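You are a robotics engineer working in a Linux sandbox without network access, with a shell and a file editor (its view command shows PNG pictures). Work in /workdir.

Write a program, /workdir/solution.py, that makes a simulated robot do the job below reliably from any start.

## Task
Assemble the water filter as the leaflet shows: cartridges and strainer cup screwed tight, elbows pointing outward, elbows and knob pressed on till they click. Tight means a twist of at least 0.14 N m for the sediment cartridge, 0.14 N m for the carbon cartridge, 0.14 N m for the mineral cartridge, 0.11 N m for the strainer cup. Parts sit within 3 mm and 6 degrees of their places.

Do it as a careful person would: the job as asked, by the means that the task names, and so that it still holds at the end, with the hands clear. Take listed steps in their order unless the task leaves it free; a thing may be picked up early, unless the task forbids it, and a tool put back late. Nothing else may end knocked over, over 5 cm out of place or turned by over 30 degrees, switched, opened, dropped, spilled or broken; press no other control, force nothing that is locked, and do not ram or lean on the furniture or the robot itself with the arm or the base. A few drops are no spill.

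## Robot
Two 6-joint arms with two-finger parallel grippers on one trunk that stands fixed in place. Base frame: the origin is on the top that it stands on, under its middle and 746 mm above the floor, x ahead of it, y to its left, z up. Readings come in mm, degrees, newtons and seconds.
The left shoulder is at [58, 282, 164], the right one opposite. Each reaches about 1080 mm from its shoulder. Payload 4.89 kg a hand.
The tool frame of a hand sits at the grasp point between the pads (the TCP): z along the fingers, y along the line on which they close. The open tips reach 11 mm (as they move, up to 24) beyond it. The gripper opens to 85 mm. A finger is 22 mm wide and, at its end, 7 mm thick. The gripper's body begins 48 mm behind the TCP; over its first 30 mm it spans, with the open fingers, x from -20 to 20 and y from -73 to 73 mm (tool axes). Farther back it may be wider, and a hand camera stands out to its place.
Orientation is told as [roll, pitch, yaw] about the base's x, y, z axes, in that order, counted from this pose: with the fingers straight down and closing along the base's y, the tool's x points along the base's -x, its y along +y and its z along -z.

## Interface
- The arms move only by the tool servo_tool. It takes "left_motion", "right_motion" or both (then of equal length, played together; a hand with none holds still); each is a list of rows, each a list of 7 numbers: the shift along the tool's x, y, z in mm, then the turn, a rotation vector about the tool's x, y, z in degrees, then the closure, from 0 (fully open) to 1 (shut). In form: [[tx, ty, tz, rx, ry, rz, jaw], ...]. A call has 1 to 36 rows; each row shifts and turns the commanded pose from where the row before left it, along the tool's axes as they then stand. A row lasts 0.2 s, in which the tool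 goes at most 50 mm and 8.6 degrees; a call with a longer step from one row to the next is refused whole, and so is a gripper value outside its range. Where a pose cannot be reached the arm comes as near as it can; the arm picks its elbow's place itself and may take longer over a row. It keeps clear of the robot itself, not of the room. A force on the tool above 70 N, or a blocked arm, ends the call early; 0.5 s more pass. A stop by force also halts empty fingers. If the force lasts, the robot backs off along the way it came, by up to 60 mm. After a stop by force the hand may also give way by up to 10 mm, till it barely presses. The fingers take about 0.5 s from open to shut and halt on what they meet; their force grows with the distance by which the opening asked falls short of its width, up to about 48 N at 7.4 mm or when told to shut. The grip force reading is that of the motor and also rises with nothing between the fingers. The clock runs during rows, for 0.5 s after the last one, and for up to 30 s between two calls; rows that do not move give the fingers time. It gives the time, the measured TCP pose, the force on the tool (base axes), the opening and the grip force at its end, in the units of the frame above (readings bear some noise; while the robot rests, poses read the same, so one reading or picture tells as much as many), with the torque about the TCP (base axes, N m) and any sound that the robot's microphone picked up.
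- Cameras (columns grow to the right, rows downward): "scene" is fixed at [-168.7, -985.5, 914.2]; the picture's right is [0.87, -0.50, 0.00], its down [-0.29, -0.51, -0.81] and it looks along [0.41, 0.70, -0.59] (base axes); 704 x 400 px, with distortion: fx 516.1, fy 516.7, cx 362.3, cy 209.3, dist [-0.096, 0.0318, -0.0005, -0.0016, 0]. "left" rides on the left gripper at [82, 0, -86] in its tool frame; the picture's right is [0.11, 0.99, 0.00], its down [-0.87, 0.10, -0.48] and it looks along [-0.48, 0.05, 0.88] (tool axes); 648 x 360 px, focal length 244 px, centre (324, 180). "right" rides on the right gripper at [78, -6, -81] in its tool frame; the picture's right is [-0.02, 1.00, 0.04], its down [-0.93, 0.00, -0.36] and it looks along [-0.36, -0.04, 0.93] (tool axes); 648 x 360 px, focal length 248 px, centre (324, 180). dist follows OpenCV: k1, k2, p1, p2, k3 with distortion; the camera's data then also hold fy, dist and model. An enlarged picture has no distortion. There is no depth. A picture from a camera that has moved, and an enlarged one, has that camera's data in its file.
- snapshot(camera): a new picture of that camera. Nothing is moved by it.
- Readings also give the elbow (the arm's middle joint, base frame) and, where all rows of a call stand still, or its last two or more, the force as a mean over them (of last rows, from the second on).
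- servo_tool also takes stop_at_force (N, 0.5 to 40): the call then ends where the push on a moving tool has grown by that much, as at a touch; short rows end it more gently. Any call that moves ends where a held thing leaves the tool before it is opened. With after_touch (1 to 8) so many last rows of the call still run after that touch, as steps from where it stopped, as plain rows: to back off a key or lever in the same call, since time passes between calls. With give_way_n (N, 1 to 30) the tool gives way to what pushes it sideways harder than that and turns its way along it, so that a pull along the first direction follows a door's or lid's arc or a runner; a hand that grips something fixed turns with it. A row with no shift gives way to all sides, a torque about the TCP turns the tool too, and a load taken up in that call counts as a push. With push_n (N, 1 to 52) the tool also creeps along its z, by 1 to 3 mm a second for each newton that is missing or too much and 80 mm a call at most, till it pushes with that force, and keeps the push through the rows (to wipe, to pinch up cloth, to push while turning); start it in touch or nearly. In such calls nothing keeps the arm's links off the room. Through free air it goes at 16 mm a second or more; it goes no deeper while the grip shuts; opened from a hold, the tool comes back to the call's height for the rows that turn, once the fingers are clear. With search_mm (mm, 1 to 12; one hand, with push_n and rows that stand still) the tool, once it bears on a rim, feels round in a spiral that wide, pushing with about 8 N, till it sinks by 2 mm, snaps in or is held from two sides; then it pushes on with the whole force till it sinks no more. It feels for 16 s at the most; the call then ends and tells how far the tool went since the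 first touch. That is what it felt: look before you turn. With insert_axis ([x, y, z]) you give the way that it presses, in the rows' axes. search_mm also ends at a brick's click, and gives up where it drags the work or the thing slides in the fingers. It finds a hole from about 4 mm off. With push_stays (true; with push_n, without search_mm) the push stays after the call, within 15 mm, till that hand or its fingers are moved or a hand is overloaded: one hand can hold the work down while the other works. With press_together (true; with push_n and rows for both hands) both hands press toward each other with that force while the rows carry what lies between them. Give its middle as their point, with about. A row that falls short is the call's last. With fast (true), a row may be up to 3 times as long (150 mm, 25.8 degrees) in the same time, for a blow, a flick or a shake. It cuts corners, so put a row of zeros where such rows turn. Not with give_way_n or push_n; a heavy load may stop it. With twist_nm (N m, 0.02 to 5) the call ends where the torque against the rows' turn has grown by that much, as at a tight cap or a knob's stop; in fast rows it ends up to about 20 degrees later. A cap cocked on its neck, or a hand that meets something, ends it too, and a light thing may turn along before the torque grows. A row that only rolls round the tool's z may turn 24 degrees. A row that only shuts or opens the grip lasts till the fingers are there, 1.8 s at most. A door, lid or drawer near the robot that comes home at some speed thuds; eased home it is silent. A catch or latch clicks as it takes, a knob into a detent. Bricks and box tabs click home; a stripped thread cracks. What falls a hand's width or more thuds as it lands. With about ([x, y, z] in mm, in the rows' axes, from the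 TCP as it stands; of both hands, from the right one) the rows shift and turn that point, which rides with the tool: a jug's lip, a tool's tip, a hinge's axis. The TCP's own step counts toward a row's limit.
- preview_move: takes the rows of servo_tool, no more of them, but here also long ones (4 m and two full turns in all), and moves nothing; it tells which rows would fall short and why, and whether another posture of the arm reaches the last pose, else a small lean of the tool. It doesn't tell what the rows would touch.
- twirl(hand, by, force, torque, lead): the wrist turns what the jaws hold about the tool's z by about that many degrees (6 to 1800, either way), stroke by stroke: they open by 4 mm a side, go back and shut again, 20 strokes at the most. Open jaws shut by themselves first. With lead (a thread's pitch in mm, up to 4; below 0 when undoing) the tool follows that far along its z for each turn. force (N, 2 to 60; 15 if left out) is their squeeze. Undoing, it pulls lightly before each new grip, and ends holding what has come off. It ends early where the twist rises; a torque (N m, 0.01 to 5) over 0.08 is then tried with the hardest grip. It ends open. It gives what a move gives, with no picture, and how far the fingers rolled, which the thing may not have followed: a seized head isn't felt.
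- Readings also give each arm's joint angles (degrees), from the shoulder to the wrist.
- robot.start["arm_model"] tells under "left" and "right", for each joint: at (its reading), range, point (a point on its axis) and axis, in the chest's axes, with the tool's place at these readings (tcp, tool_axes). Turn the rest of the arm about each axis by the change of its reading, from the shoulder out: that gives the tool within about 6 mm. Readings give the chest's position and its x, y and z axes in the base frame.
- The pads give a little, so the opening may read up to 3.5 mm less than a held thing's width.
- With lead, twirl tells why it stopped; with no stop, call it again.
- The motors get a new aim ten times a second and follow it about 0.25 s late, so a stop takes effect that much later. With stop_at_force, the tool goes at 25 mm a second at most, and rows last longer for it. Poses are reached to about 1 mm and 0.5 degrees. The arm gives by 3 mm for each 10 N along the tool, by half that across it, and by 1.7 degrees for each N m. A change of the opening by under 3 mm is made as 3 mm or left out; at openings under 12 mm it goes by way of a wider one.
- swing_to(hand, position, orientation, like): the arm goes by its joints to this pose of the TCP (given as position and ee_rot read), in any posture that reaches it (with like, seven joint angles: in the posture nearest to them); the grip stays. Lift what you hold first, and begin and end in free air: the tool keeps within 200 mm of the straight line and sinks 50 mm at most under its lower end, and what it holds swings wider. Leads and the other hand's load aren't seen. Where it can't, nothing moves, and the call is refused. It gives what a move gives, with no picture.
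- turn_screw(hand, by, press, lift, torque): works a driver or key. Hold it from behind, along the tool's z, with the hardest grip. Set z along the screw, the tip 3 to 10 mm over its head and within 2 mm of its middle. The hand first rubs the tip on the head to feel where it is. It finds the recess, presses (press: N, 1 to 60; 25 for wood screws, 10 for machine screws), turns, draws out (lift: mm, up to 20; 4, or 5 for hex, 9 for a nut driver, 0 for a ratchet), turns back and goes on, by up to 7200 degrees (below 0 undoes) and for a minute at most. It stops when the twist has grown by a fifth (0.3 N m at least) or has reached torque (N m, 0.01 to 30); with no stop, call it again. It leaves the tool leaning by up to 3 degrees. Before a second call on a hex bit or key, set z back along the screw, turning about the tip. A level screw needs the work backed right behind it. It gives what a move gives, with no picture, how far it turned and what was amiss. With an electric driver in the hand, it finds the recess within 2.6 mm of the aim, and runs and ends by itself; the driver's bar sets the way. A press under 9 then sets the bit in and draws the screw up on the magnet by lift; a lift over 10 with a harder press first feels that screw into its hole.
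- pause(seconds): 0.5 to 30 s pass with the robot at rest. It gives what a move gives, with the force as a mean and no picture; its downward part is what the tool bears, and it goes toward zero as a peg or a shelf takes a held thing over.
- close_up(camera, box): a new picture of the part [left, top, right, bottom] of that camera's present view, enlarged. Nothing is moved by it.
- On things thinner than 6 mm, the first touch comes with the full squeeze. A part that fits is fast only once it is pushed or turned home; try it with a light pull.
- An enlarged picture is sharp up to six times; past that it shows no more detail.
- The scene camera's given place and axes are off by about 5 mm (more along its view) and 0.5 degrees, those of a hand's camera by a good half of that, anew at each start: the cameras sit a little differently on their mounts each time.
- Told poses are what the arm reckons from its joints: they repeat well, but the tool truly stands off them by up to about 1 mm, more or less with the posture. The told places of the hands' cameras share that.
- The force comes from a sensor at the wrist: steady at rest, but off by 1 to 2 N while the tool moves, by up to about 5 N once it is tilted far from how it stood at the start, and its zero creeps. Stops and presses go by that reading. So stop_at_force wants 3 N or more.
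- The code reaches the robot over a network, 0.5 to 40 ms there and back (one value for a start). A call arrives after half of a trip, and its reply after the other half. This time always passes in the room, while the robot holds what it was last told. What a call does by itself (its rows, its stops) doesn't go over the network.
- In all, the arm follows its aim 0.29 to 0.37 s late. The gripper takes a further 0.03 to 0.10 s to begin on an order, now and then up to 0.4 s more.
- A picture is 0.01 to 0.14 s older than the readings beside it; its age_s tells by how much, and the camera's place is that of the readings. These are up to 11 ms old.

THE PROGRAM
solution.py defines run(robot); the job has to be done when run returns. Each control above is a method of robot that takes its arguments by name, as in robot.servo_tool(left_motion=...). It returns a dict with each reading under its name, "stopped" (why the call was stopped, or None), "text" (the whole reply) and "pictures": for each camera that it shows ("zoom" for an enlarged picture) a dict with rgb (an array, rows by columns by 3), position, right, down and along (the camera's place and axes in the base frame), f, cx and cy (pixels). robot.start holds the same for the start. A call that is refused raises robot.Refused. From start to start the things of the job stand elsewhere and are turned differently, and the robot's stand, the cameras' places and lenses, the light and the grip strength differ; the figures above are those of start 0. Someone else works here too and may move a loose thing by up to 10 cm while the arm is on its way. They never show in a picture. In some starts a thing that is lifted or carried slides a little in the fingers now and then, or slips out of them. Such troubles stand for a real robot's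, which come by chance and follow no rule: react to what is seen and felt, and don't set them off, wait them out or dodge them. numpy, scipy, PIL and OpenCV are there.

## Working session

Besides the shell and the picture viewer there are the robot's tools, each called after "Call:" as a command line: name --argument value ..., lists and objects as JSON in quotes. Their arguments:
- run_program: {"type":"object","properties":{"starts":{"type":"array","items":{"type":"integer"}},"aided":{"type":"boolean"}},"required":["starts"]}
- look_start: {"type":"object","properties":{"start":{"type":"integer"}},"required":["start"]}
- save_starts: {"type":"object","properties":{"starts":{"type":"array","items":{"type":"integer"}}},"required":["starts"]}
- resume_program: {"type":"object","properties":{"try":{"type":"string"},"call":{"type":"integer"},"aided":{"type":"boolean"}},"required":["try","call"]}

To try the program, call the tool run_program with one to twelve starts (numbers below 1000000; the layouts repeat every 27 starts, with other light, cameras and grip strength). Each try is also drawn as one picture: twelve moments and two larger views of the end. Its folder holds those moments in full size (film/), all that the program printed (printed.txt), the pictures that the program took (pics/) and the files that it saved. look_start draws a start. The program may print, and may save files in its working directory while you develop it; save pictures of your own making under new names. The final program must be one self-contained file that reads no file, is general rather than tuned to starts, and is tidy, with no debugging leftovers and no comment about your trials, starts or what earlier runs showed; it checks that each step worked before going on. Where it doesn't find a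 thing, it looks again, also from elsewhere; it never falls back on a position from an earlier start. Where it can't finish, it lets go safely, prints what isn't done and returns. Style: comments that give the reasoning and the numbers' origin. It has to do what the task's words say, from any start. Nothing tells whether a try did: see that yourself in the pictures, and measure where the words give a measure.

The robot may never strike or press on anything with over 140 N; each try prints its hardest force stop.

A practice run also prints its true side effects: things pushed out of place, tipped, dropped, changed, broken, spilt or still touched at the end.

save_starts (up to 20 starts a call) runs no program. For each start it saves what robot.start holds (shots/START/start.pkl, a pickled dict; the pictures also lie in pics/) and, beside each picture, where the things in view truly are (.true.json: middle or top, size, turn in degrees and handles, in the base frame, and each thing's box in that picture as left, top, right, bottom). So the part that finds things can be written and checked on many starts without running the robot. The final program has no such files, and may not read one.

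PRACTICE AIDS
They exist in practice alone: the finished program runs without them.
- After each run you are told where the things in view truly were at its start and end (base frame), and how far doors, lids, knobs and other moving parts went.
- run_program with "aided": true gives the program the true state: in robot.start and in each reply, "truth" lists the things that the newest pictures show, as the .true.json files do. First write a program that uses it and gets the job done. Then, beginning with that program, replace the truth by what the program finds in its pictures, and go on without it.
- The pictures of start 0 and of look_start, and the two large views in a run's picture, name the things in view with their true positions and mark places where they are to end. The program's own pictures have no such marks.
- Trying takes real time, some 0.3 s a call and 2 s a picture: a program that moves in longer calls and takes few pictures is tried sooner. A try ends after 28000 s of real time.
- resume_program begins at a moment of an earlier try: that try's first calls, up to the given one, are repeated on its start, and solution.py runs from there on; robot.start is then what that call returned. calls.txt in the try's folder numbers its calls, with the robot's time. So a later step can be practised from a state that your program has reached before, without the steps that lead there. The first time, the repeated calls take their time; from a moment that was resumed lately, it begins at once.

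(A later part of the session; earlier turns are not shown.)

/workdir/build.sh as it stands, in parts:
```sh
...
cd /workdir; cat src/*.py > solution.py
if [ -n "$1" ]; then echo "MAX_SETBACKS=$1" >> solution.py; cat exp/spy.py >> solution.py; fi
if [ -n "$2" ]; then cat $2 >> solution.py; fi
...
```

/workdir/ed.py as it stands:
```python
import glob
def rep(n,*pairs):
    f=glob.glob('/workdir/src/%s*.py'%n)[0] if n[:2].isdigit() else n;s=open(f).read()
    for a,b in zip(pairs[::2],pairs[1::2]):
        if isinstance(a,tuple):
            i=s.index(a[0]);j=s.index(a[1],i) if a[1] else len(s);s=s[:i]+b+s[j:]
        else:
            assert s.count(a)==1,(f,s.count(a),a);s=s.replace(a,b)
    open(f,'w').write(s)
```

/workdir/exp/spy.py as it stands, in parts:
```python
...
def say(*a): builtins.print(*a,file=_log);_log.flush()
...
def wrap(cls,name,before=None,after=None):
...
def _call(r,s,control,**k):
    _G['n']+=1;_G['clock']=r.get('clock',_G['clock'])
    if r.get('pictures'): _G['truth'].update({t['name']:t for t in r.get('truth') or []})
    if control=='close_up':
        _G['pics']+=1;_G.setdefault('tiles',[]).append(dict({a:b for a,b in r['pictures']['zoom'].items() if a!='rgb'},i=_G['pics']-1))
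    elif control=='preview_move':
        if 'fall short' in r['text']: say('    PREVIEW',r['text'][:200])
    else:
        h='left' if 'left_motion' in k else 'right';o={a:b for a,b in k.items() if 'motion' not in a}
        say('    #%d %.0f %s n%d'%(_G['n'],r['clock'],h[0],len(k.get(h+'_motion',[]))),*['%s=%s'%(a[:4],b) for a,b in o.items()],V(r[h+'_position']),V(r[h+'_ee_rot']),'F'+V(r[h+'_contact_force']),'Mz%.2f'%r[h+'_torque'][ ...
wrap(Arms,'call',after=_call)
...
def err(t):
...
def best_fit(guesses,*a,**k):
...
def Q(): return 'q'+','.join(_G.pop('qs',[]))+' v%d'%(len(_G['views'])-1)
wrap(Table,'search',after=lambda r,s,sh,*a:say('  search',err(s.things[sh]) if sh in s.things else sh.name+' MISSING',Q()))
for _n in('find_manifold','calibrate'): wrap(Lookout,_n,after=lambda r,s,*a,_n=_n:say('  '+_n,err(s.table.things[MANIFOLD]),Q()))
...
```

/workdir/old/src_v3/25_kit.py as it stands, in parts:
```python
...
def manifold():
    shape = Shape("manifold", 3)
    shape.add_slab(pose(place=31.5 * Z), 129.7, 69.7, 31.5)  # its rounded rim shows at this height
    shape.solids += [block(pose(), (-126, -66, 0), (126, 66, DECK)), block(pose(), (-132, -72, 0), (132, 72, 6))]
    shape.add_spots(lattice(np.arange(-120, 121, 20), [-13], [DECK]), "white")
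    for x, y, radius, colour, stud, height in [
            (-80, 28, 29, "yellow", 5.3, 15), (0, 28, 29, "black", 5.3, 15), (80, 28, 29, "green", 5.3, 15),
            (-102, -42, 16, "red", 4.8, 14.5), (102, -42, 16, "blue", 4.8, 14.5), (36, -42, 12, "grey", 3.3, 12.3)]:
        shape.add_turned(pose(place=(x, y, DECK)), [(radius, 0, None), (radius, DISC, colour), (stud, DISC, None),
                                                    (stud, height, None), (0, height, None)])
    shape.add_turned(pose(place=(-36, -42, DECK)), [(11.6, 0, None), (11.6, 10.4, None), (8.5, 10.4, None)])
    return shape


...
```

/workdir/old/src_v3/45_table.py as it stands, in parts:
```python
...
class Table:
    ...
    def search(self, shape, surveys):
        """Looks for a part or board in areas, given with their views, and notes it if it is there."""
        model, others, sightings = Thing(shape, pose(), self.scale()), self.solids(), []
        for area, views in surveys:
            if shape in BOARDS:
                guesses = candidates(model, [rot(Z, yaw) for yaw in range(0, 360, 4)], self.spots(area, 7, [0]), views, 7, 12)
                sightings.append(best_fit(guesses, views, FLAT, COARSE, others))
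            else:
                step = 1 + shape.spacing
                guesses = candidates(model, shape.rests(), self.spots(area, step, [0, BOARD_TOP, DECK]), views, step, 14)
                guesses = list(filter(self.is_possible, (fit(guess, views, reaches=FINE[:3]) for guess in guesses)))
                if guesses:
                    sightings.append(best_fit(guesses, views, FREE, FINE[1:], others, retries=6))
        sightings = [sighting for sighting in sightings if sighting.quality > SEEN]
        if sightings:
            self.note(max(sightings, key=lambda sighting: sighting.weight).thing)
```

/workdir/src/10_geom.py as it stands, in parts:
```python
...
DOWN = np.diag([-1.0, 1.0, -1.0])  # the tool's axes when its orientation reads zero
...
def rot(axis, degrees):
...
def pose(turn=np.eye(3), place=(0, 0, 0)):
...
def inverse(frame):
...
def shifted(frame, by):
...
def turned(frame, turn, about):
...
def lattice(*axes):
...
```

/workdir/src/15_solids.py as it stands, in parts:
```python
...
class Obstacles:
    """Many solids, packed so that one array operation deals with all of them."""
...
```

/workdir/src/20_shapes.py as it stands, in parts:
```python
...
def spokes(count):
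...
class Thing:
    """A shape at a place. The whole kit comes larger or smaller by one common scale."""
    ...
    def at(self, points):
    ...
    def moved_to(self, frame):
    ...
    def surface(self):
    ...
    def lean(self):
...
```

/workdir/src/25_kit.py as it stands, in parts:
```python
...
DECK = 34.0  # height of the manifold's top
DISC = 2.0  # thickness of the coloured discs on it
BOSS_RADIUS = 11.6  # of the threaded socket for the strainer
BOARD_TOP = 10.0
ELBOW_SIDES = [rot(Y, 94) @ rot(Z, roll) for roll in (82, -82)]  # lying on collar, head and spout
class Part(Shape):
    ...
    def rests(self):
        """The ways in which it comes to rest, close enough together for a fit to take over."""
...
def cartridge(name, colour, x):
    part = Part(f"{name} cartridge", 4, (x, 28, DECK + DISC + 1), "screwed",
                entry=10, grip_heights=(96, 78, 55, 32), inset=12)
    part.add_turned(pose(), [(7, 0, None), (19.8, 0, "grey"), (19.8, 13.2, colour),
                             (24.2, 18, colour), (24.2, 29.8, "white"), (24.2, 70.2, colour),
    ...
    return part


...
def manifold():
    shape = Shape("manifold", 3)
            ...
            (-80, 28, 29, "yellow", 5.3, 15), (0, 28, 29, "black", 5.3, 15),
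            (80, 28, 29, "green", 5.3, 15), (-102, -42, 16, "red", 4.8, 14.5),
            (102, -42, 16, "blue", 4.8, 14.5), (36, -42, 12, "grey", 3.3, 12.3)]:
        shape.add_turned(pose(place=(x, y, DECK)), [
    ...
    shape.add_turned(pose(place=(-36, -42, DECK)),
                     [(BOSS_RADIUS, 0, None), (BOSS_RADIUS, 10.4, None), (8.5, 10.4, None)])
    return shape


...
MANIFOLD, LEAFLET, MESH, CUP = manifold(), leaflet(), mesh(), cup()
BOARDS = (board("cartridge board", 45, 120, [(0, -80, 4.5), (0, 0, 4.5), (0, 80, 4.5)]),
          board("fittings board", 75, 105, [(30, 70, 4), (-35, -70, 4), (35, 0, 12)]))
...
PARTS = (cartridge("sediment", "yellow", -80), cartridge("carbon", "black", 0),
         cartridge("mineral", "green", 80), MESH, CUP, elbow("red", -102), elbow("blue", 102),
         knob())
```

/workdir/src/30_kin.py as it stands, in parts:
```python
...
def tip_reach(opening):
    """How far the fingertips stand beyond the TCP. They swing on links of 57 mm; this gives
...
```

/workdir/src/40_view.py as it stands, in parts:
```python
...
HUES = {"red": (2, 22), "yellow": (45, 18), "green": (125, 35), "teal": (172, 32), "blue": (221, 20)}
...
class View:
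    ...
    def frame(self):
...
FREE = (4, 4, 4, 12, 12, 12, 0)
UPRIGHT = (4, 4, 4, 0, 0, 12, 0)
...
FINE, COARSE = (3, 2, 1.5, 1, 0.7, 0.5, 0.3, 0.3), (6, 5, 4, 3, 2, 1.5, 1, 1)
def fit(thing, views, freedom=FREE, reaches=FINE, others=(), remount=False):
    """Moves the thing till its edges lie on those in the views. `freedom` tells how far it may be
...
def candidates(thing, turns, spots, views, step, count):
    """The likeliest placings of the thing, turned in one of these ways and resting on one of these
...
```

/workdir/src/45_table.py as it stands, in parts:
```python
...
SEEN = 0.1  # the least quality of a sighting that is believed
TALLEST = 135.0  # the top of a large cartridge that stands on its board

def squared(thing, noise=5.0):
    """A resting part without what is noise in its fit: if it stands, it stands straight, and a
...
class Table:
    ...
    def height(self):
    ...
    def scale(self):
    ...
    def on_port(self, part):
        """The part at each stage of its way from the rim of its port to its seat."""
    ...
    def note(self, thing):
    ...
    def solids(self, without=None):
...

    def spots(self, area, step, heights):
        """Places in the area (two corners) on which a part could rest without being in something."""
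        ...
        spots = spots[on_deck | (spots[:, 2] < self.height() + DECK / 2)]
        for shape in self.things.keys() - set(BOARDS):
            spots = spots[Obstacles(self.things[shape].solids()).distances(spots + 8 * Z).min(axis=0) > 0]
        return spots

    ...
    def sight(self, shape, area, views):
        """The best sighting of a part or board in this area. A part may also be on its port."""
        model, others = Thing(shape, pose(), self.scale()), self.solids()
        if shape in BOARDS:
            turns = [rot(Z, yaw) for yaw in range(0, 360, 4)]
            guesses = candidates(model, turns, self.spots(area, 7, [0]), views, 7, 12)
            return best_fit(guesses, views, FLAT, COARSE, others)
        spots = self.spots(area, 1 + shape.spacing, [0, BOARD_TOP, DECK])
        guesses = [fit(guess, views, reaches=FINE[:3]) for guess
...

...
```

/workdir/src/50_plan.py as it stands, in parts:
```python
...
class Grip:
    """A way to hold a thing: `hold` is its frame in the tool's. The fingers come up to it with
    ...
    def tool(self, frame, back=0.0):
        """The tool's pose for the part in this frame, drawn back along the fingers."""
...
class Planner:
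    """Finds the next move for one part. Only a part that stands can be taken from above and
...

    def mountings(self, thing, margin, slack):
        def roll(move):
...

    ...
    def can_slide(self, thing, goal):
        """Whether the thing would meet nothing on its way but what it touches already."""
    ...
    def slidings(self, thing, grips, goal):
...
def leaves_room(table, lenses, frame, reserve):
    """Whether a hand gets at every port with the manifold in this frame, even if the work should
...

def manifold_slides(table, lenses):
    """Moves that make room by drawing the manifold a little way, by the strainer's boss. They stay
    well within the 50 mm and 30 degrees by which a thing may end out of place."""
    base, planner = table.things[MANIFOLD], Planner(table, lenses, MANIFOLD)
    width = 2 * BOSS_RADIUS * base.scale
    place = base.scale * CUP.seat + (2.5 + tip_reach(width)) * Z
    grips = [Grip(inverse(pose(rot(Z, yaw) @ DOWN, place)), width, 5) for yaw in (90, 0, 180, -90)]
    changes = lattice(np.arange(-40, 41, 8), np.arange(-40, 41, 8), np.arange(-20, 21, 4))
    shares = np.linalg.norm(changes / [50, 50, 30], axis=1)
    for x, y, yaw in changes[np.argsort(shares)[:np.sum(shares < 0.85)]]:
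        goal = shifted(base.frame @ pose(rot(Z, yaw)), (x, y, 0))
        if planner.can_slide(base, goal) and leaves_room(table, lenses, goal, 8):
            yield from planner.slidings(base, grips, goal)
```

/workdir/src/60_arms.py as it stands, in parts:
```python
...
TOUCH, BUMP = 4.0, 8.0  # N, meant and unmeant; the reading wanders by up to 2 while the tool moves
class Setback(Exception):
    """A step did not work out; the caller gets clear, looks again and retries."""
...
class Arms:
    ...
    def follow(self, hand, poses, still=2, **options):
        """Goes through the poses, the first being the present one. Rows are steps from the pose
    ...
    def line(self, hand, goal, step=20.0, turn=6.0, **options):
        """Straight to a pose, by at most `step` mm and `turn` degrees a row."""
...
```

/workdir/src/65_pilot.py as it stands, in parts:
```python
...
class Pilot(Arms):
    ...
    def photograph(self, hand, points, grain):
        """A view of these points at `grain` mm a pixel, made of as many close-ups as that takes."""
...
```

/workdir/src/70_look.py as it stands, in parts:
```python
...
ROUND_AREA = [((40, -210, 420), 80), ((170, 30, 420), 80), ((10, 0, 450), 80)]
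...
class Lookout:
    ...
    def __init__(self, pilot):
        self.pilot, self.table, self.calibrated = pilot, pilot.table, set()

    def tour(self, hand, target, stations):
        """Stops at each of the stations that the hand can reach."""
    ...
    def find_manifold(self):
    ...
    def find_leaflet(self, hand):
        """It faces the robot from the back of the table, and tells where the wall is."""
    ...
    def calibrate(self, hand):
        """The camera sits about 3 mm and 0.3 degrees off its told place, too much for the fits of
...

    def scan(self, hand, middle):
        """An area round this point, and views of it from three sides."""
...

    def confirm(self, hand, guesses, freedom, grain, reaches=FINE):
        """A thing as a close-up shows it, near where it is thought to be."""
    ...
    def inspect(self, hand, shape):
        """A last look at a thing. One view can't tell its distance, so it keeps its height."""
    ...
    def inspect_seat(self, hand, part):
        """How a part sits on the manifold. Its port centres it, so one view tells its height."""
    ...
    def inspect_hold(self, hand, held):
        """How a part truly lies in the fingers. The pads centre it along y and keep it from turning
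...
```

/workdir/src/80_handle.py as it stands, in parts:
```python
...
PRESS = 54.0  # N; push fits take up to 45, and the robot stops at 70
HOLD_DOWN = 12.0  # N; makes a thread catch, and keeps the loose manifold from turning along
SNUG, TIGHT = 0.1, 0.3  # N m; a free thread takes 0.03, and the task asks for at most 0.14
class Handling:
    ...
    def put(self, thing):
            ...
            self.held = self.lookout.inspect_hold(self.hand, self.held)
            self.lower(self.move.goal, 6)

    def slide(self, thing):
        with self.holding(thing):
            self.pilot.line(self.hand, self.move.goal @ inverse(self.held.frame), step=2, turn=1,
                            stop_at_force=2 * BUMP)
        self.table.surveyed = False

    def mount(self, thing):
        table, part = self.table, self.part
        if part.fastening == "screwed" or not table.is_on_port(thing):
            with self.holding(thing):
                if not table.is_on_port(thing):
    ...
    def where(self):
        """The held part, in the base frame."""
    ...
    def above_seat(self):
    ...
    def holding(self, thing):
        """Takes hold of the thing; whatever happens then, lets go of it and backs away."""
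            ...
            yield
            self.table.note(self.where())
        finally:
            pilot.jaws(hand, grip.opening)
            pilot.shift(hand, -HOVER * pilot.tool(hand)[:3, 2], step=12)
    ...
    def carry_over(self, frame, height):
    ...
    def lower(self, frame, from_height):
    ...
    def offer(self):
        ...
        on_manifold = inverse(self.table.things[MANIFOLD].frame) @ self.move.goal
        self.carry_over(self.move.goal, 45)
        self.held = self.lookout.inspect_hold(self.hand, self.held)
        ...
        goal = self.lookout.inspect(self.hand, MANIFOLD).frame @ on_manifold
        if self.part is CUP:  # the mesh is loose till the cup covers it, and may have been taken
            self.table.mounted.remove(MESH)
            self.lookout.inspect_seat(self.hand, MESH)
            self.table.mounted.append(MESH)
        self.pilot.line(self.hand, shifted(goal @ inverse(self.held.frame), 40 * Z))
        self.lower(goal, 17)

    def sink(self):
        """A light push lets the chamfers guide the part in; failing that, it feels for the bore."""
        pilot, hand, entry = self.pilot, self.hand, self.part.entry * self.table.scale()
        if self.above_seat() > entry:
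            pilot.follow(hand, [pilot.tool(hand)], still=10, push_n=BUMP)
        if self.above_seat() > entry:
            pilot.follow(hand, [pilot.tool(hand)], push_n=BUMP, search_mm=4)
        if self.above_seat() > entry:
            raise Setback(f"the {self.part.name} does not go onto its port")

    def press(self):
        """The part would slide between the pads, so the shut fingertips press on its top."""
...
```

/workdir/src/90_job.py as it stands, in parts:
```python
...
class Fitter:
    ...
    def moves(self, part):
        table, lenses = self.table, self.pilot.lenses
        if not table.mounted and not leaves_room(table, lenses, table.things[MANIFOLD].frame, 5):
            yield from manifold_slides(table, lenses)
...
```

View /tmp/a.png

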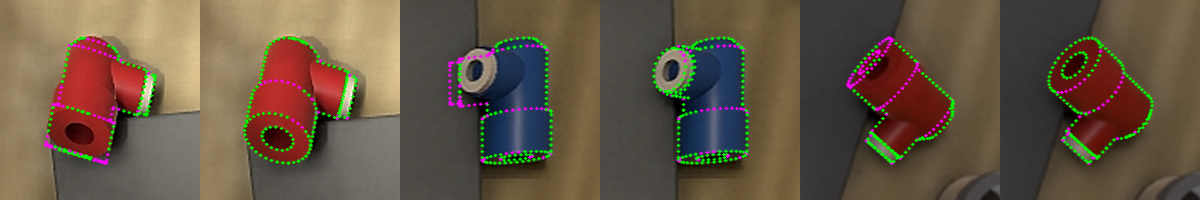

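```bash
cd /workdir && export OMP_NUM_THREADS=1 OPENBLAS_NUM_THREADS=1; python - <<'E'
from ed import rep
rep('45',('        spots = self.spots(area, 1 + shape.spacing',''),'''
        def best_among(turns, spots, known):
            guesses = [fit(guess, views, reaches=FINE[:3])
                       for guess in candidates(model, turns, spots, views, step, 14)]
            return best_fit([*filter(self.is_possible, guesses), *known], views, FREE, FINE[1:],
                            others, retries=3)

        step = 1 + shape.spacing
        spots = self.spots(area, step, [0, BOARD_TOP, DECK])
        sighting = best_among(shape.rests(), spots, self.on_port(shape))
        if sighting.quality < SEEN:
            return sighting
        # Once its place is known, it is tried every way round: it may lean on an edge or a peg.
        x, y, _ = sighting.thing.middle()
        low, near = sighting.thing.surface()[:, 2].min(), step * np.arange(-3, 4)
        spots = lattice(x + near, y + near, np.maximum(low + near[2:-1], self.height()))
        sighting = best_among(ALL_TURNS, spots, [sighting.thing])
        if 20 < sighting.thing.lean() < 160:
            return sighting
        # What seems to stand askew more likely stands straight, unless that fits much worse.
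        rival = best_fit([squared(sighting.thing, 20)], views, UPRIGHT, FINE, others, retries=6)
        return rival if rival.weight > 0.85 * sighting.weight else sighting
''','TALLEST = 135.0','SURELY_SEEN = 0.2  # wrong fits stay below this\nALL_TURNS = Rotation.random(600, random_state=0).as_matrix()\nTALLEST = 135.0')
rep('70',('    def scan(self','    def confirm'),'''    def scan(self, x, y):
        """An area round this point, and views of it from three sides. The viewpoints differ a
        little from one time to the next, so that a wrong sighting does not come back."""
        hand = "left" if y > self.table.things[MANIFOLD].frame[1, 3] else "right"
        if hand not in self.calibrated:
            self.calibrate(hand)
        if LEAFLET not in self.table.things:
            self.find_leaflet(hand)
        middle = np.r_[self.dice.uniform(-15, 15, 2) + (x, y), 0]
        area = middle[:2] + np.array([(-290, -230), (270, 230)])
        return area, [self.pilot.photograph(hand, lattice(*area.T, [0]), 0.65)
                      for _ in self.tour(hand, middle, ROUND_AREA)]

    def survey(self):
        """Finds all loose things afresh: first beside the manifold, then what is still in doubt
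        where it was last, from other viewpoints and farther out."""
        table, qualities = self.table, collections.defaultdict(lambda: SEEN)
        loose = [part for part in PARTS if part not in table.mounted]
        last = {shape: table.things.pop(shape) for shape in (*loose, *BOARDS) if shape in table.things}
        table.surveyed = False
        self.find_manifold()

        def rounds():
            y = table.things[MANIFOLD].frame[1, 3]
            yield [(300, y + 225), (300, y - 225)]
            for part in loose:
                if part in last and qualities[part] < SURELY_SEEN:
                    yield [np.clip(last[part].middle()[:2], (280, -520), (400, 520))]
            yield [(360, y + 90), (360, y - 90)]
            if any(part not in table.things for part in loose):
                yield [(380, 520), (380, -520)]

        for middles in rounds():
            # Plain parts come last, when fewer places are left for them.
            in_doubt = sorted((part for part in loose if qualities[part] < SURELY_SEEN),
                              key=lambda part: (HUES.keys().isdisjoint(part.paints), -len(part.edges)))
            if not in_doubt:
                break
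            scans = [self.scan(*middle) for middle in middles]
            for shape in in_doubt + [board for board in BOARDS if qualities[board] < SURELY_SEEN]:
                sightings = [table.sight(shape, area, views) for area, views in scans if views]
                for best in sorted(sightings, key=lambda sighting: sighting.weight)[-1:]:
                    if best.quality > qualities[shape]:
                        qualities[shape] = best.quality
                        table.note(best.thing)
        table.surveyed = True

''','''pilot, pilot.table, set()
''','''pilot, pilot.table, set()
        self.dice = np.random.default_rng(0)
''')
rep('45','Thing(shape, pose(), self.scale()), self.solids()','Thing(shape, pose(), self.scale()), self.solids(shape)','def spots(self, area, step, heights):','def spots(self, shape, area, step, heights):','self.spots(area, 7','self.spots(shape, area, 7','self.spots(area, step','self.spots(shape, area, step',
'''        for shape in self.things.keys() - set(BOARDS):
            spots = spots[Obstacles(self.things[shape].solids())''','''        for other in self.things.keys() - {shape, *BOARDS}:
            spots = spots[Obstacles(self.things[other].solids())''')
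rep('50',('def manifold_slides',''),'''def manifold_slides(table, lenses):
    """Moves that make room by drawing the manifold a little way, by the elbow's stud that is nearer
    to the robot. It stays within the 50 mm by which a thing may end out of place."""
    base, planner = table.things[MANIFOLD], Planner(table, lenses, MANIFOLD)
    stud = min((base.at(part.seat) for part in PARTS), key=np.linalg.norm)
    width, lever = 2 * ELBOW_STUD * base.scale, (stud - base.frame[:3, 3]) * [1, 1, 0]
    tools = [pose(rot(Z, yaw) @ DOWN, stud + (2.5 + tip_reach(width)) * Z)
             for yaw in sorted(range(0, 360, 30), key=lambda yaw: abs(yaw - 180))]
    grips = [Grip(inverse(tool) @ base.frame, width, 5) for tool in tools]
    for distance, direction in itertools.product(range(10, 66, 5), spokes(24)):
        # Drawn off its middle it also turns, against the friction of its corners, 150 mm out.
        yaw = np.degrees(distance * np.cross(lever, direction)[2] / (150 ** 2 + lever @ lever))
        goal = shifted(turned(base.frame, rot(Z, yaw), stud), distance * direction)
        if (np.linalg.norm(goal[:3, 3] - base.frame[:3, 3]) < 42 and planner.can_slide(base, goal)
                and leaves_room(table, lenses, goal, 8)):
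            yield from planner.slidings(base, grips, goal)
''')
rep('90','frame, 5):','frame, 3):')
rep('25','BOSS_RADIUS = 11.6  # of the threaded socket for the strainer\n','ELBOW_STUD = 4.8  # radius\n','[(BOSS_RADIUS, 0, None), (BOSS_RADIUS, 10.4, None)','[(11.6, 0, None), (11.6, 10.4, None)','"red", 4.8','"red", ELBOW_STUD','"blue", 4.8','"blue", ELBOW_STUD','entry=10,','entry=11.2,')
rep('80',('    def slide(self','    def mount'),'''    def slide(self, thing):
        """The arm gives under the friction, so a second stroke makes up for what is left."""
        with self.holding(thing):
            for _ in range(2):
                self.pilot.line(self.hand, self.move.goal @ inverse(self.held.frame), step=2, turn=1,
                                stop_at_force=DRAG if self.part is MANIFOLD else BUMP)
        self.table.note(thing.moved_to(self.move.goal))
        self.table.surveyed = False

''','''            yield
            self.table.note(self.where())
''','''            yield
''','''            self.lower(self.move.goal, 6)
''','''            self.lower(self.move.goal, 6)
            self.table.note(self.where())
''','HOLD_DOWN = 12.0','DRAG = 25.0  # N; the bare manifold slides under about half of this\nHOLD_DOWN = 12.0',
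('        self.carry_over(self.move.goal, 45)','        self.pilot.line(self.hand, shifted(goal'),'''        if self.part is CUP:
            self.check_mesh()
        self.carry_over(self.move.goal, 45)
        self.held = self.lookout.inspect_hold(self.hand, self.held)
        self.table.things[self.part] = self.where()
        goal = self.lookout.inspect(self.hand, MANIFOLD).frame @ on_manifold
''','''    def sink(self)''','''    def check_mesh(self):
        """The mesh is loose till the cup covers it, so someone may have taken it out. It shows from
        under the cup while that is still 100 mm up."""
        self.carry_over(self.move.goal, 100)
        self.table.things[CUP] = self.where()
        self.lookout.inspect(self.hand, MANIFOLD)
        self.table.mounted.remove(MESH)
        self.lookout.inspect_seat(self.hand, MESH)
        self.table.mounted.append(MESH)

    def sink(self)''',
('''        if self.above_seat() > entry:
            pilot.follow(hand, [pilot.tool(hand)], push_n=BUMP, search''','    def press'),'''        if self.above_seat() > entry:
            reply = pilot.follow(hand, [pilot.tool(hand)], push_n=BUMP, search_mm=4)
            if self.above_seat() > entry and "held from" not in reply["text"]:
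                raise Setback(f"the {self.part.name} does not go onto its port")

''')
rep('exp/spy.py',"""wrap(Table,'search',after=lambda r,s,sh,*a:say('  search',err(s.things[sh]) if sh in s.things else sh.name+' MISSING',Q()))""","""def _sight(r,s,sh,*a):
    _G['qs']=['%.2f'%r.quality];q=Q()
    if r.quality>SEEN: say('  search',err(r.thing),q)
wrap(Table,'sight',after=_sight)
wrap(Lookout,'survey',after=lambda r,s:[say('  MISSING',p.name) for p in(*PARTS,*BOARDS) if p not in s.table.things])""",".split('hand)')[-1][:90]",".split('hand)')[-1][:130]")
E
grep -h "sear=" runs/01[46]_*/log.txt | sed 's/.*w[0-9.]*\/[0-9]* //' | sed 's/[0-9.]\+/N/g' | sort | uniq -c; grep -h -i -m3 "sank" runs/016_start5/calls.txt | cut -c1-400
```

```text
      2  the left tool went since the first touch: [-N, N, -N]
      1  the left tool went since the first touch: [-N, N, N]
      1 : it sank and bears again, or is held from two sides the left tool went since the first touch: [-N, -N, -N]
      1 : it sank and bears again, or is held from two sides the left tool went since the first touch: [-N, -N, N]
      3 : it sank and bears again, or is held from two sides the left tool went since the first touch: [-N, N, N]
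      4 : it sank and bears again, or is held from two sides the left tool went since the first touch: [N, N, N]
      1 : it sank and bears again, or is held from two sides the right tool went since the first touch: [-N, -N, -N]
      1 : it sank and bears again, or is held from two sides the right tool went since the first touch: [N, N, -N]
```

```bash
cd /workdir; wc -l src/*; cat build.sh
```

```text
    12 src/00_head.py
    81 src/10_geom.py
    86 src/15_solids.py
   116 src/20_shapes.py
   126 src/25_kit.py
   118 src/30_kin.py
   116 src/35_room.py
   266 src/40_view.py
   134 src/45_table.py
   307 src/50_plan.py
   111 src/60_arms.py
    82 src/65_pilot.py
   150 src/70_look.py
   224 src/80_handle.py
    67 src/90_job.py
  1996 total
# usage: build.sh [max_setbacks]  (no argument: final build)
cd /workdir; cat src/*.py > solution.py
if [ -n "$1" ]; then echo "MAX_SETBACKS=$1" >> solution.py; cat exp/spy.py >> solution.py; fi
if [ -n "$2" ]; then cat $2 >> solution.py; fi
python -m py_compile solution.py && (python -m pyflakes solution.py 2>/dev/null; true)
```

```bash
cd /workdir; cat src/25_kit.py src/50_plan.py
```

```text
# ---------------------------------------------------------------------------
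# The kit. Its sizes, at scale 1, were measured in close-ups.
# ---------------------------------------------------------------------------

DECK = 34.0  # height of the manifold's top
DISC = 2.0  # thickness of the coloured discs on it
ELBOW_STUD = 4.8  # radius
BOARD_TOP = 10.0
ELBOW_SIDES = [rot(Y, 94) @ rot(Z, roll) for roll in (82, -82)]  # lying on collar, head and spout


class Part(Shape):
    """A loose part. Its foot goes to `seat` on the manifold, where it is "screwed", "pressed" or
    just "set". Less than `entry` above that, it has got past the rim of its port. Fingers may take
    it at the `grip_heights`; the first is best, with their tips `inset` beyond it."""

    def __init__(self, name, spacing, seat, fastening, entry, grip_heights, inset):
        super().__init__(name, spacing)
        self.seat, self.fastening, self.entry = np.array(seat), fastening, entry
        self.grip_heights, self.inset = grip_heights, inset
        self.spout = None  # if it has one, along its x: the heading wanted on the manifold

    def rests(self):
        """The ways in which it comes to rest, close enough together for a fit to take over."""
        yaws = [rot(Z, yaw) for yaw in range(0, 360, 12)]
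        if self.spout is None:
            ends = [np.eye(3)] if self is MESH else [np.eye(3), rot(Y, 180)]
            return ends + [yaw @ rot(X, 90) for yaw in yaws]
        return [yaw @ rest for yaw in yaws for rest in (np.eye(3), *ELBOW_SIDES)]


def cartridge(name, colour, x):
    part = Part(f"{name} cartridge", 4, (x, 28, DECK + DISC + 1), "screwed",
                entry=11.2, grip_heights=(96, 78, 55, 32), inset=12)
    part.add_turned(pose(), [(7, 0, None), (19.8, 0, "grey"), (19.8, 13.2, colour),
                             (24.2, 18, colour), (24.2, 29.8, "white"), (24.2, 70.2, colour),
                             (24.5, 104, colour), (21, 110, colour), (0, 110, None)])
    return part


def mesh():
    part = Part("mesh strainer", 1.5, (-36, -42, DECK), "set",
                entry=5, grip_heights=(25, 16), inset=7)
    part.add_turned(pose(), [(0, 0, None), (7, 0, None), (7, 3, "grey"), (7, 27, None),
                             (7, 30.5, None), (5.7, 32, "white"), (0, 32, None)])
    return part


def cup():
    part = Part("strainer cup", 2, (-36, -42, DECK), "screwed",
                entry=8.5, grip_heights=(30, 21), inset=11)
    part.add_turned(pose(), [(12, 0, None), (16.8, 0, "grey"), (16.8, 12, None), (16, 12, None),
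                             (15.9, 35, "grey"), (15.9, 40.2, None), (13.5, 42, "grey"),
                             (0, 42, None)])
    return part


def elbow(colour, x):
    part = Part(f"{colour} elbow", 2, (x, -42, DECK + DISC), "pressed",
                entry=6, grip_heights=(28, 24, 6), inset=10)
    part.add_turned(pose(), [(5.3, 0, None), (11.3, 0, colour), (11.3, 14, None), (9.7, 14, colour),
                             (9.7, 34.6, colour), (6.4, 38, colour), (0, 38, None)])
    part.add_turned(pose(rot(Y, 90), 27 * Z), [
        (7.8, 5, colour), (7.8, 18.8, None), (6.8, 18.8, None), (6.8, 22.1, None), (0, 22.1, None)])
    part.spout = 0 if x > 0 else 180
    return part


def knob():
    part = Part("flow knob", 2, (36, -42, DECK + DISC), "pressed",
                entry=6, grip_heights=(20, 16), inset=9)
    part.add_turned(pose(), [(0, 0, "teal"), (11, 0, "teal"), (11, 11.2, "teal"),
                             (14.7, 11.2, "teal"), (14.9, 23.4, None), (13.1, 26, "teal"),
                             (0, 26, None)])
    return part


def manifold():
    shape = Shape("manifold", 3)
    shape.add_slab(pose(place=31.5 * Z), 129.7, 69.7, 31.5)  # its rounded rim shows at this height
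    shape.surface = shape.edges[:, :3] * [132 / 129.7, 72 / 69.7, 0]
    shape.solids += [block(pose(), (-126, -66, 0), (126, 66, DECK)),
                     block(pose(), (-132, -72, 0), (132, 72, 6))]
    shape.add_spots(lattice(np.arange(-120, 121, 20), [-13], [DECK]), "white")
    for x, y, radius, colour, stud, height in [
            (-80, 28, 29, "yellow", 5.3, 15), (0, 28, 29, "black", 5.3, 15),
            (80, 28, 29, "green", 5.3, 15), (-102, -42, 16, "red", ELBOW_STUD, 14.5),
            (102, -42, 16, "blue", ELBOW_STUD, 14.5), (36, -42, 12, "grey", 3.3, 12.3)]:
        shape.add_turned(pose(place=(x, y, DECK)), [
            (radius, 0, None), (radius, DISC, colour), (stud, DISC, None), (stud, height, None),
            (0, height, None)])
    shape.add_turned(pose(place=(-36, -42, DECK)),
                     [(11.6, 0, None), (11.6, 10.4, None), (8.5, 10.4, None)])
    return shape


def board(name, half_x, half_y, pegs):
    shape = Shape(name, 4)
    shape.add_slab(pose(place=BOARD_TOP * Z), half_x, half_y, BOARD_TOP)
    shape.add_spots(lattice(spaced(8 - half_x, half_x - 8, 25), spaced(8 - half_y, half_y - 8, 25),
                            [BOARD_TOP]), "grey")
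    for x, y, radius in pegs:
        shape.add_turned(pose(place=(x, y, BOARD_TOP)),
                         [(radius, 0, None), (radius, 7, None), (0, 7, None)])
    return shape


def leaflet():
    """An A3 sheet that leans back by 30 degrees, with steps for the stand behind it."""
    shape, sheet = Shape("leaflet", 6), pose(rot(X, 60), (0, 75, 135))
    shape.add_slab(sheet, 210, 150, 20)
    shape.add_spots(carry(sheet, lattice(spaced(-200, 200, 25), [-140, 0, 140], [0])), "grey")
    shape.solids += [block(pose(), (-210, front, 0), (210, 195, 1.7 * front))
                     for front in range(20, 141, 30)]
    return shape


MANIFOLD, LEAFLET, MESH, CUP = manifold(), leaflet(), mesh(), cup()
BOARDS = (board("cartridge board", 45, 120, [(0, -80, 4.5), (0, 0, 4.5), (0, 80, 4.5)]),
          board("fittings board", 75, 105, [(30, 70, 4), (-35, -70, 4), (35, 0, 12)]))
# In the leaflet's order.
PARTS = (cartridge("sediment", "yellow", -80), cartridge("carbon", "black", 0),
         cartridge("mineral", "green", 80), MESH, CUP, elbow("red", -102), elbow("blue", 102),
         knob())


# ---------------------------------------------------------------------------
# Grips
# ---------------------------------------------------------------------------

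HOVER = 65.0  # how far back along the fingers a hand waits and looks before it closes in
LIFT = 30.0  # loads rise and sink this far straight up and down
LEAST_GAP = 1.3  # the arm's and the cameras' errors together
LEAST_BITE = 3.0  # a round part that is caught nearer to the pads' edge shoots out
STANDING, LYING = 0, 90  # leans of a part


def within_pad(from_tips):
    """How far inside the outline of a pad (22 by 38 mm) these points lie, seen along the tool's y."""
    return np.minimum(11 - np.abs(from_tips[:, 0]), 19 - np.abs(from_tips[:, 2] + 19))


class Grip:
    """A way to hold a thing: `hold` is its frame in the tool's. The fingers come up to it with
    `slack` on each side of its width."""

    def __init__(self, hold, width, slack, is_sure=True):
        self.hold, self.width, self.is_sure = hold, width, is_sure
        self.opening = min(width + 2 * slack, FULL_OPENING)

    def tool(self, frame, back=0.0):
        """The tool's pose for the part in this frame, drawn back along the fingers."""
        return frame @ inverse(self.hold) @ pose(place=-back * Z)

    def passes_over(self, thing, room):
        """Whether the open hand gets into this grip without touching the part."""
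        part, gripper = Obstacles(thing.moved_to(self.hold).solids()), room.gripper(self.opening)
        return all(part.gap(gripper - [0, 0, back, 0]) > LEAST_GAP for back in (0, 12, 30))

    def fits_in(self, room, frame):
        """Whether there is room to come, close and lift; or, backward, to set down and leave."""
        stations = ([(self.tool(frame), self.width)]
                    + [(self.tool(frame, back), self.opening) for back in (0, HOVER, 12, 32)]
                    + [(shifted(self.tool(frame), up * Z), self.width) for up in (LIFT, LIFT / 2)])
        return all(room.gap_at(*station) >= LEAST_GAP for station in stations)


def pinch(thing, turn, height, inset, slack):
    """The grip whose fingertips reach `inset` beyond the point of the part's axis at `height`.
    It isn't sure if a collar or spout is only just caught or only just missed."""
    from_tips = (thing.scale * (thing.shape.surface - height * Z)) @ turn - inset * Z
    inner, pinched, outer = (np.r_[0, from_tips[within_pad(from_tips) > depth, 1]]
                             for depth in (1, -1, -3))
    width = np.ptp(pinched)
    centring = [0, -(pinched.min() + pinched.max()) / 2, tip_reach(width) - inset]
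    return Grip(pose(turn.T, centring - thing.scale * height * turn[2]), width, slack,
                is_sure=np.ptp(outer) - np.ptp(inner) < 3)


def grip_turn(roll, lean, flip):
    """The tool's axes in a part's: it closes across the part's axis, along its x turned by roll,
    and leans from pointing at the part's foot."""
    return rot(Z, roll) @ rot(X, lean) @ rot(Z, flip) @ DOWN


def top_grips(thing, slack):
    """Grips from straight above, as mounting wants them. An elbow is taken by its back and the end
    of its spout: only so does the hand fit beside the cartridges."""
    part = thing.shape
    for roll in range(0, 360, 15 if part.spout is None else 180):
        yield pinch(thing, grip_turn(roll, 0, 90), part.grip_heights[0], part.inset, slack)


def slanted_grips(thing, slack, lean):
    """All other grips, best first, for a part that is to be set down at this lean. The hand
    should slant about as far one way when it takes it as the other way when it sets it down."""
    part, ground, options = thing.shape, thing.surface()[:, 2].min(), []
    rolls = range(0, 180, 15) if part.spout is None else (-8, 0, 8, 90)
    angles = itertools.product(rolls, np.arange(-180, 180, 7.5), (90, -90))
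    ways = [(turn, height, rank) for turn in itertools.starmap(grip_turn, angles)
            for rank, height in enumerate(part.grip_heights)]
    if part.height() * thing.scale < FULL_OPENING - 2 * slack:  # end to end
        ways += [(rot(Z, roll) @ rot(X, flip), part.height() / 2, 3)
                 for roll in range(0, 360, 15) for flip in (90, -90)]
    upright_flanks = (part.flanks[:, 5] > 0.9) & (np.abs(part.flanks[:, 7]) < 0.1)
    for turn, height, rank in ways:
        across, closing, pointing = (thing.frame[:3, :3] @ turn).T
        skew, slant = abs(angle_between(closing, Z) - 90), angle_between(pointing, -Z)
        slant_after = angle_between(turn[:, 2], -upward(part, turn[:, 2], lean))
        if skew > 40 or max(slant, slant_after) > 70:
            continue
        # The fingertips' lowest corner stays 2 mm above what the part rests on.
        spare = thing.at(height * Z)[2] - ground - 2 - 11 * abs(across[2]) - 20 * abs(closing[2])
        axis = thing.scale * (part.flanks[upright_flanks, :3] - height * Z) @ turn
        for inset in np.arange(min(part.inset, spare / abs(pointing[2])), -8, -3):
            bite = min(within_pad(axis - inset * Z).max(), 8)
            if bite > LEAST_BITE:
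                cost = skew / 12 + (slant ** 2 + slant_after ** 2) / 900 + 0.5 * rank - 0.5 * bite
                options.append((cost - 0.01 * inset, turn, height, inset))
    grips = (pinch(thing, *option, slack) for _, *option in sorted(options, key=lambda o: o[0]))
    return (grip for grip in grips if grip.is_sure)


def shoves(thing, direction):
    """Ways to set the shut fingers behind a part so as to push it, the lowest first."""
    points, middle = thing.surface(), thing.middle()
    for height in np.arange(points[:, 2].min() + 3, points[:, 2].max() - 5, 3):
        for yaw, half_depth in ((180, 11), (90, 13), (-90, 13), (0, 11)):
            met = (points[:, 2] > height - 3) & (np.abs((points - middle) @ np.cross(Z, direction)) < 18)
            behind = ((middle - points[met]) @ direction).max(initial=0) + half_depth + 2.5
            place = np.r_[(middle - behind * direction)[:2], height + tip_reach(0)]
            tool = pose(rot(Z, heading(direction) + yaw) @ DOWN, place)
            yield Grip(inverse(tool) @ thing.frame, 0, 0)


def upward(part, pointing, lean):
    """What is up, in the part's axes, once fingers that point this way have set it down."""
    if lean == STANDING:
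        return Z
    if part.spout is None:
        return unit(-pointing * [1, 1, 0] + 1e-6 * X)
    return min(ELBOW_SIDES, key=lambda rest: rest[2] @ pointing)[2]


# ---------------------------------------------------------------------------
# Choosing a hand, a grip and a place
# ---------------------------------------------------------------------------

class Move:
    """A hand takes a thing with a grip and brings it into the frame `goal`. By its kind, it is to
    "mount" it there, to "put" it down, or to "slide" it there. The other arm meanwhile rests with
    its first joint at `swivel`."""

    def __init__(self, kind, shape, stance, grip, goal):
        self.kind, self.shape, self.grip, self.goal = kind, shape, grip, goal
        self.hand, self.swivel = stance


class Planner:
    """Finds the next move for one part. Only a part that stands can be taken from above and
    mounted, so any other is first stood up on a free place, or laid where that can be done."""

    def __init__(self, table, lenses, part):
        self.table, self.lenses, self.part = table, lenses, part
        self.rooms, self.outlooks = {}, {}
        near = "left" if table.things[part].middle()[1] > 0 else "right"
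        self.stances = [(hand, swivel) for swivel in (0, 35, -60) for hand in (near, OTHER[near])]
        self.places = {hand: list(itertools.islice(self.free_places(hand), 8)) for hand in HANDS}

    def room(self, stance, margin):
        if (stance, margin) not in self.rooms:
            self.rooms[stance, margin] = Room(stance[0], self.table.obstacles(self.part, margin),
                                              self.lenses, resting_joints(stance[1]))
        return self.rooms[stance, margin]

    def free_places(self, hand):
        """Places on the bare table, roomy and near ones first, out of the shoulders' swing."""
        table = self.table
        places = lattice(np.arange(200, 620, 20), SIDE[hand] * np.arange(-100, 521, 20),
                         [table.height()])
        things, walls = Obstacles(table.solids(self.part) + mast()), Obstacles(table.walls())
        clear = np.minimum(things.distances(places + 5 * Z).min(axis=0),
                           walls.distances(places).min(axis=0) - 120)
        way = np.linalg.norm(places - table.things[self.part].middle(), axis=1)
        from_root = np.linalg.norm((places @ MIRROR[hand] - ARM_ROOT)[:, :2], axis=1)
        worth = np.where((clear > 42) & (from_root > 265), np.minimum(clear, 100) - way / 10, -FAR)
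        while worth.max() > -FAR:
            place = places[worth.argmax()]
            yield place
            worth[np.linalg.norm(places - place, axis=1) < 70] = -FAR

    def placings(self, thing, stance, grip, lean):
        """Frames in which a part so held can be set down at this lean, the least turned first."""
        up, room = upward(self.part, grip.hold[2, :3], lean), self.room(stance, 8)
        hand = room.gripper(grip.opening)
        lowest = (carry(inverse(grip.hold), hand[:, :3]) @ up - hand[:, 3]).min()
        if lowest < thing.scale * (self.part.surface @ up).min() + LEAST_GAP:
            return
        turn = turn_onto(thing.frame[:3, :3] @ up, Z) @ thing.frame[:3, :3]
        for place in self.places[stance[0]]:
            for yaw in sorted(range(-180, 180, 30), key=abs):
                frame = shifted(thing.resting(rot(Z, yaw) @ turn), place)
                if grip.fits_in(room, frame):
                    yield frame

    def takes(self, thing, grips, stance, margin):
        room = self.room(stance, margin)
        return (grip for grip in grips
                if grip.fits_in(room, thing.frame) and grip.passes_over(thing, room))

    def seatings(self, grip, stance):
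        """The frames in which a part so held can be seated. Best are those that put the camera in
        front of the manifold, where it sees most of it."""
        seat, front = self.table.seated(self.part).frame, -self.table.things[MANIFOLD].frame[:3, 1]
        goals = [seat @ pose(rot(Z, yaw))
                 for yaw in (range(0, 360, 10) if self.part.spout is None else [0])]
        goals.sort(key=lambda goal: -grip.tool(goal)[:3, 0] @ front)
        return (goal for goal in goals if grip.fits_in(self.room(stance, 0), goal))

    def mountings(self, thing, margin, slack):
        def roll(move):
            return np.ptp([joints_for(move.hand, move.grip.tool(frame))[5]
                           for frame in (thing.frame, move.goal)])

        for stance in self.stances:
            moves = [Move("mount", self.part, stance, grip, goal)
                     for grip in self.takes(thing, top_grips(thing, slack), stance, margin)
                     for goal in itertools.islice(self.seatings(grip, stance), 1)]
            yield from sorted(moves, key=roll)

    def leads_on(self, thing, lean):
        """Whether a part set down like this could be taken further, with room to spare."""
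        key = tuple(np.round(thing.frame, 1).ravel())
        if key not in self.outlooks:
            if lean == STANDING:
                ways = (True for stance in self.stances
                        for grip in self.takes(thing, top_grips(thing, 6), stance, 8)
                        for _ in self.seatings(grip, stance))
            else:
                ways = self.puttings(thing, 8, 6, STANDING)
            self.outlooks[key] = any(ways)
        return self.outlooks[key]

    def puttings(self, thing, margin, slack, lean):
        def hand_fits(grip):
            hand = self.room(self.stances[0], margin).gripper(grip.opening)
            return things.gap(np.c_[carry(grip.tool(thing.frame), hand[:, :3]), hand[:, 3]], 2) > 1

        things = Obstacles(self.table.obstacles(self.part, margin))
        shortlist = filter(hand_fits, slanted_grips(thing, slack, lean))  # the same for any arm
        for stance, grips in zip(self.stances, itertools.tee(shortlist, len(self.stances))):
            for grip in self.takes(thing, grips, stance, margin):
                for goal in self.placings(thing, stance, grip, lean):
                    if self.leads_on(squared(thing.moved_to(goal)), lean):
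                        yield Move("put", self.part, stance, grip, goal)
                        break

    def can_slide(self, thing, goal):
        """Whether the thing would meet nothing on its way but what it touches already."""
        things = Obstacles(self.table.obstacles(self.part, 2))
        gaps = [things.gap(thing.moved_to(frame).balls())
                for frame in straight(thing.frame, goal, 8, 3)]
        return min(gaps) > gaps[0] - 1.5

    def slidings(self, thing, grips, goal):
        for stance in self.stances:
            for grip in self.takes(thing, grips, stance, 0):
                if all(grip.fits_in(self.room(stance, 0), frame)
                       for frame in straight(thing.frame, goal, 12, 5)[1:]):
                    yield Move("slide", self.part, stance, grip, goal)
                    break

    def nudges(self, thing):
        """Pushes that take a part away from what keeps the fingers from getting round it."""
        grips = list(itertools.islice(slanted_grips(thing, 6, LYING), 40))
        for distance, direction in itertools.product((20, 40, 80, 140), spokes(16)):
            freed = thing.moved_to(shifted(thing.frame, distance * direction))
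            if self.can_slide(thing, freed.frame) and any(
                    any(self.takes(freed, grips, stance, 4)) for stance in self.stances[:2]):
                yield from self.slidings(thing, list(shoves(thing, direction)), freed.frame)

    def has_route(self, move):
        thing, room = self.table.things[self.part], self.room((move.hand, move.swivel), 0)
        ends = [joints_for(move.hand, shifted(move.grip.tool(frame), LIFT * Z))
                for frame in (thing.frame, move.goal)]
        return any(room.routes(*ends, move.grip.width, thing.moved_to(move.grip.hold).balls()))

    def moves(self):
        """Room round the fingers counts for more than saving a move."""
        thing = self.table.things[self.part]
        for margin, slack in ((4, 6), (1.5, 4), (0, 3), (-4, 2.5)):
            if margin < 0:
                yield from self.nudges(thing)
            if thing.lean() < 10:
                yield from filter(self.has_route, self.mountings(thing, margin, slack))
            for lean in (STANDING, LYING):
                yield from filter(self.has_route, self.puttings(thing, margin, slack, lean))


def leaves_room(table, lenses, frame, reserve):
    """Whether a hand gets at every port with the manifold in this frame, even if the work should
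    nudge it by `reserve` toward the robot's post."""
    trial, frame = Table(), shifted(frame, -reserve * unit(frame[:3, 3] * [1, 1, 0]))
    trial.things = {shape: thing for shape, thing in table.things.items() if shape is LEAFLET}
    trial.mounted, trial.surveyed = list(PARTS), True
    trial.note(table.things[MANIFOLD].moved_to(frame))
    while trial.mounted:
        planner = Planner(trial, lenses, trial.mounted.pop())
        thing = trial.things.pop(planner.part)
        if not any(any(planner.takes(thing, top_grips(thing, 3), stance, 0))
                   for stance in planner.stances):
            return False
    return True


def manifold_slides(table, lenses):
    """Moves that make room by drawing the manifold a little way, by the elbow's stud that is nearer
    to the robot. It stays within the 50 mm by which a thing may end out of place."""
    base, planner = table.things[MANIFOLD], Planner(table, lenses, MANIFOLD)
    stud = min((base.at(part.seat) for part in PARTS), key=np.linalg.norm)
    width, lever = 2 * ELBOW_STUD * base.scale, (stud - base.frame[:3, 3]) * [1, 1, 0]
    tools = [pose(rot(Z, yaw) @ DOWN, stud + (2.5 + tip_reach(width)) * Z)
             for yaw in sorted(range(0, 360, 30), key=lambda yaw: abs(yaw - 180))]
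    grips = [Grip(inverse(tool) @ base.frame, width, 5) for tool in tools]
    for distance, direction in itertools.product(range(10, 66, 5), spokes(24)):
        # Drawn off its middle it also turns, against the friction of its corners, 150 mm out.
        yaw = np.degrees(distance * np.cross(lever, direction)[2] / (150 ** 2 + lever @ lever))
        goal = shifted(turned(base.frame, rot(Z, yaw), stud), distance * direction)
        if (np.linalg.norm(goal[:3, 3] - base.frame[:3, 3]) < 42 and planner.can_slide(base, goal)
                and leaves_room(table, lenses, goal, 8)):
            yield from planner.slidings(base, grips, goal)
```

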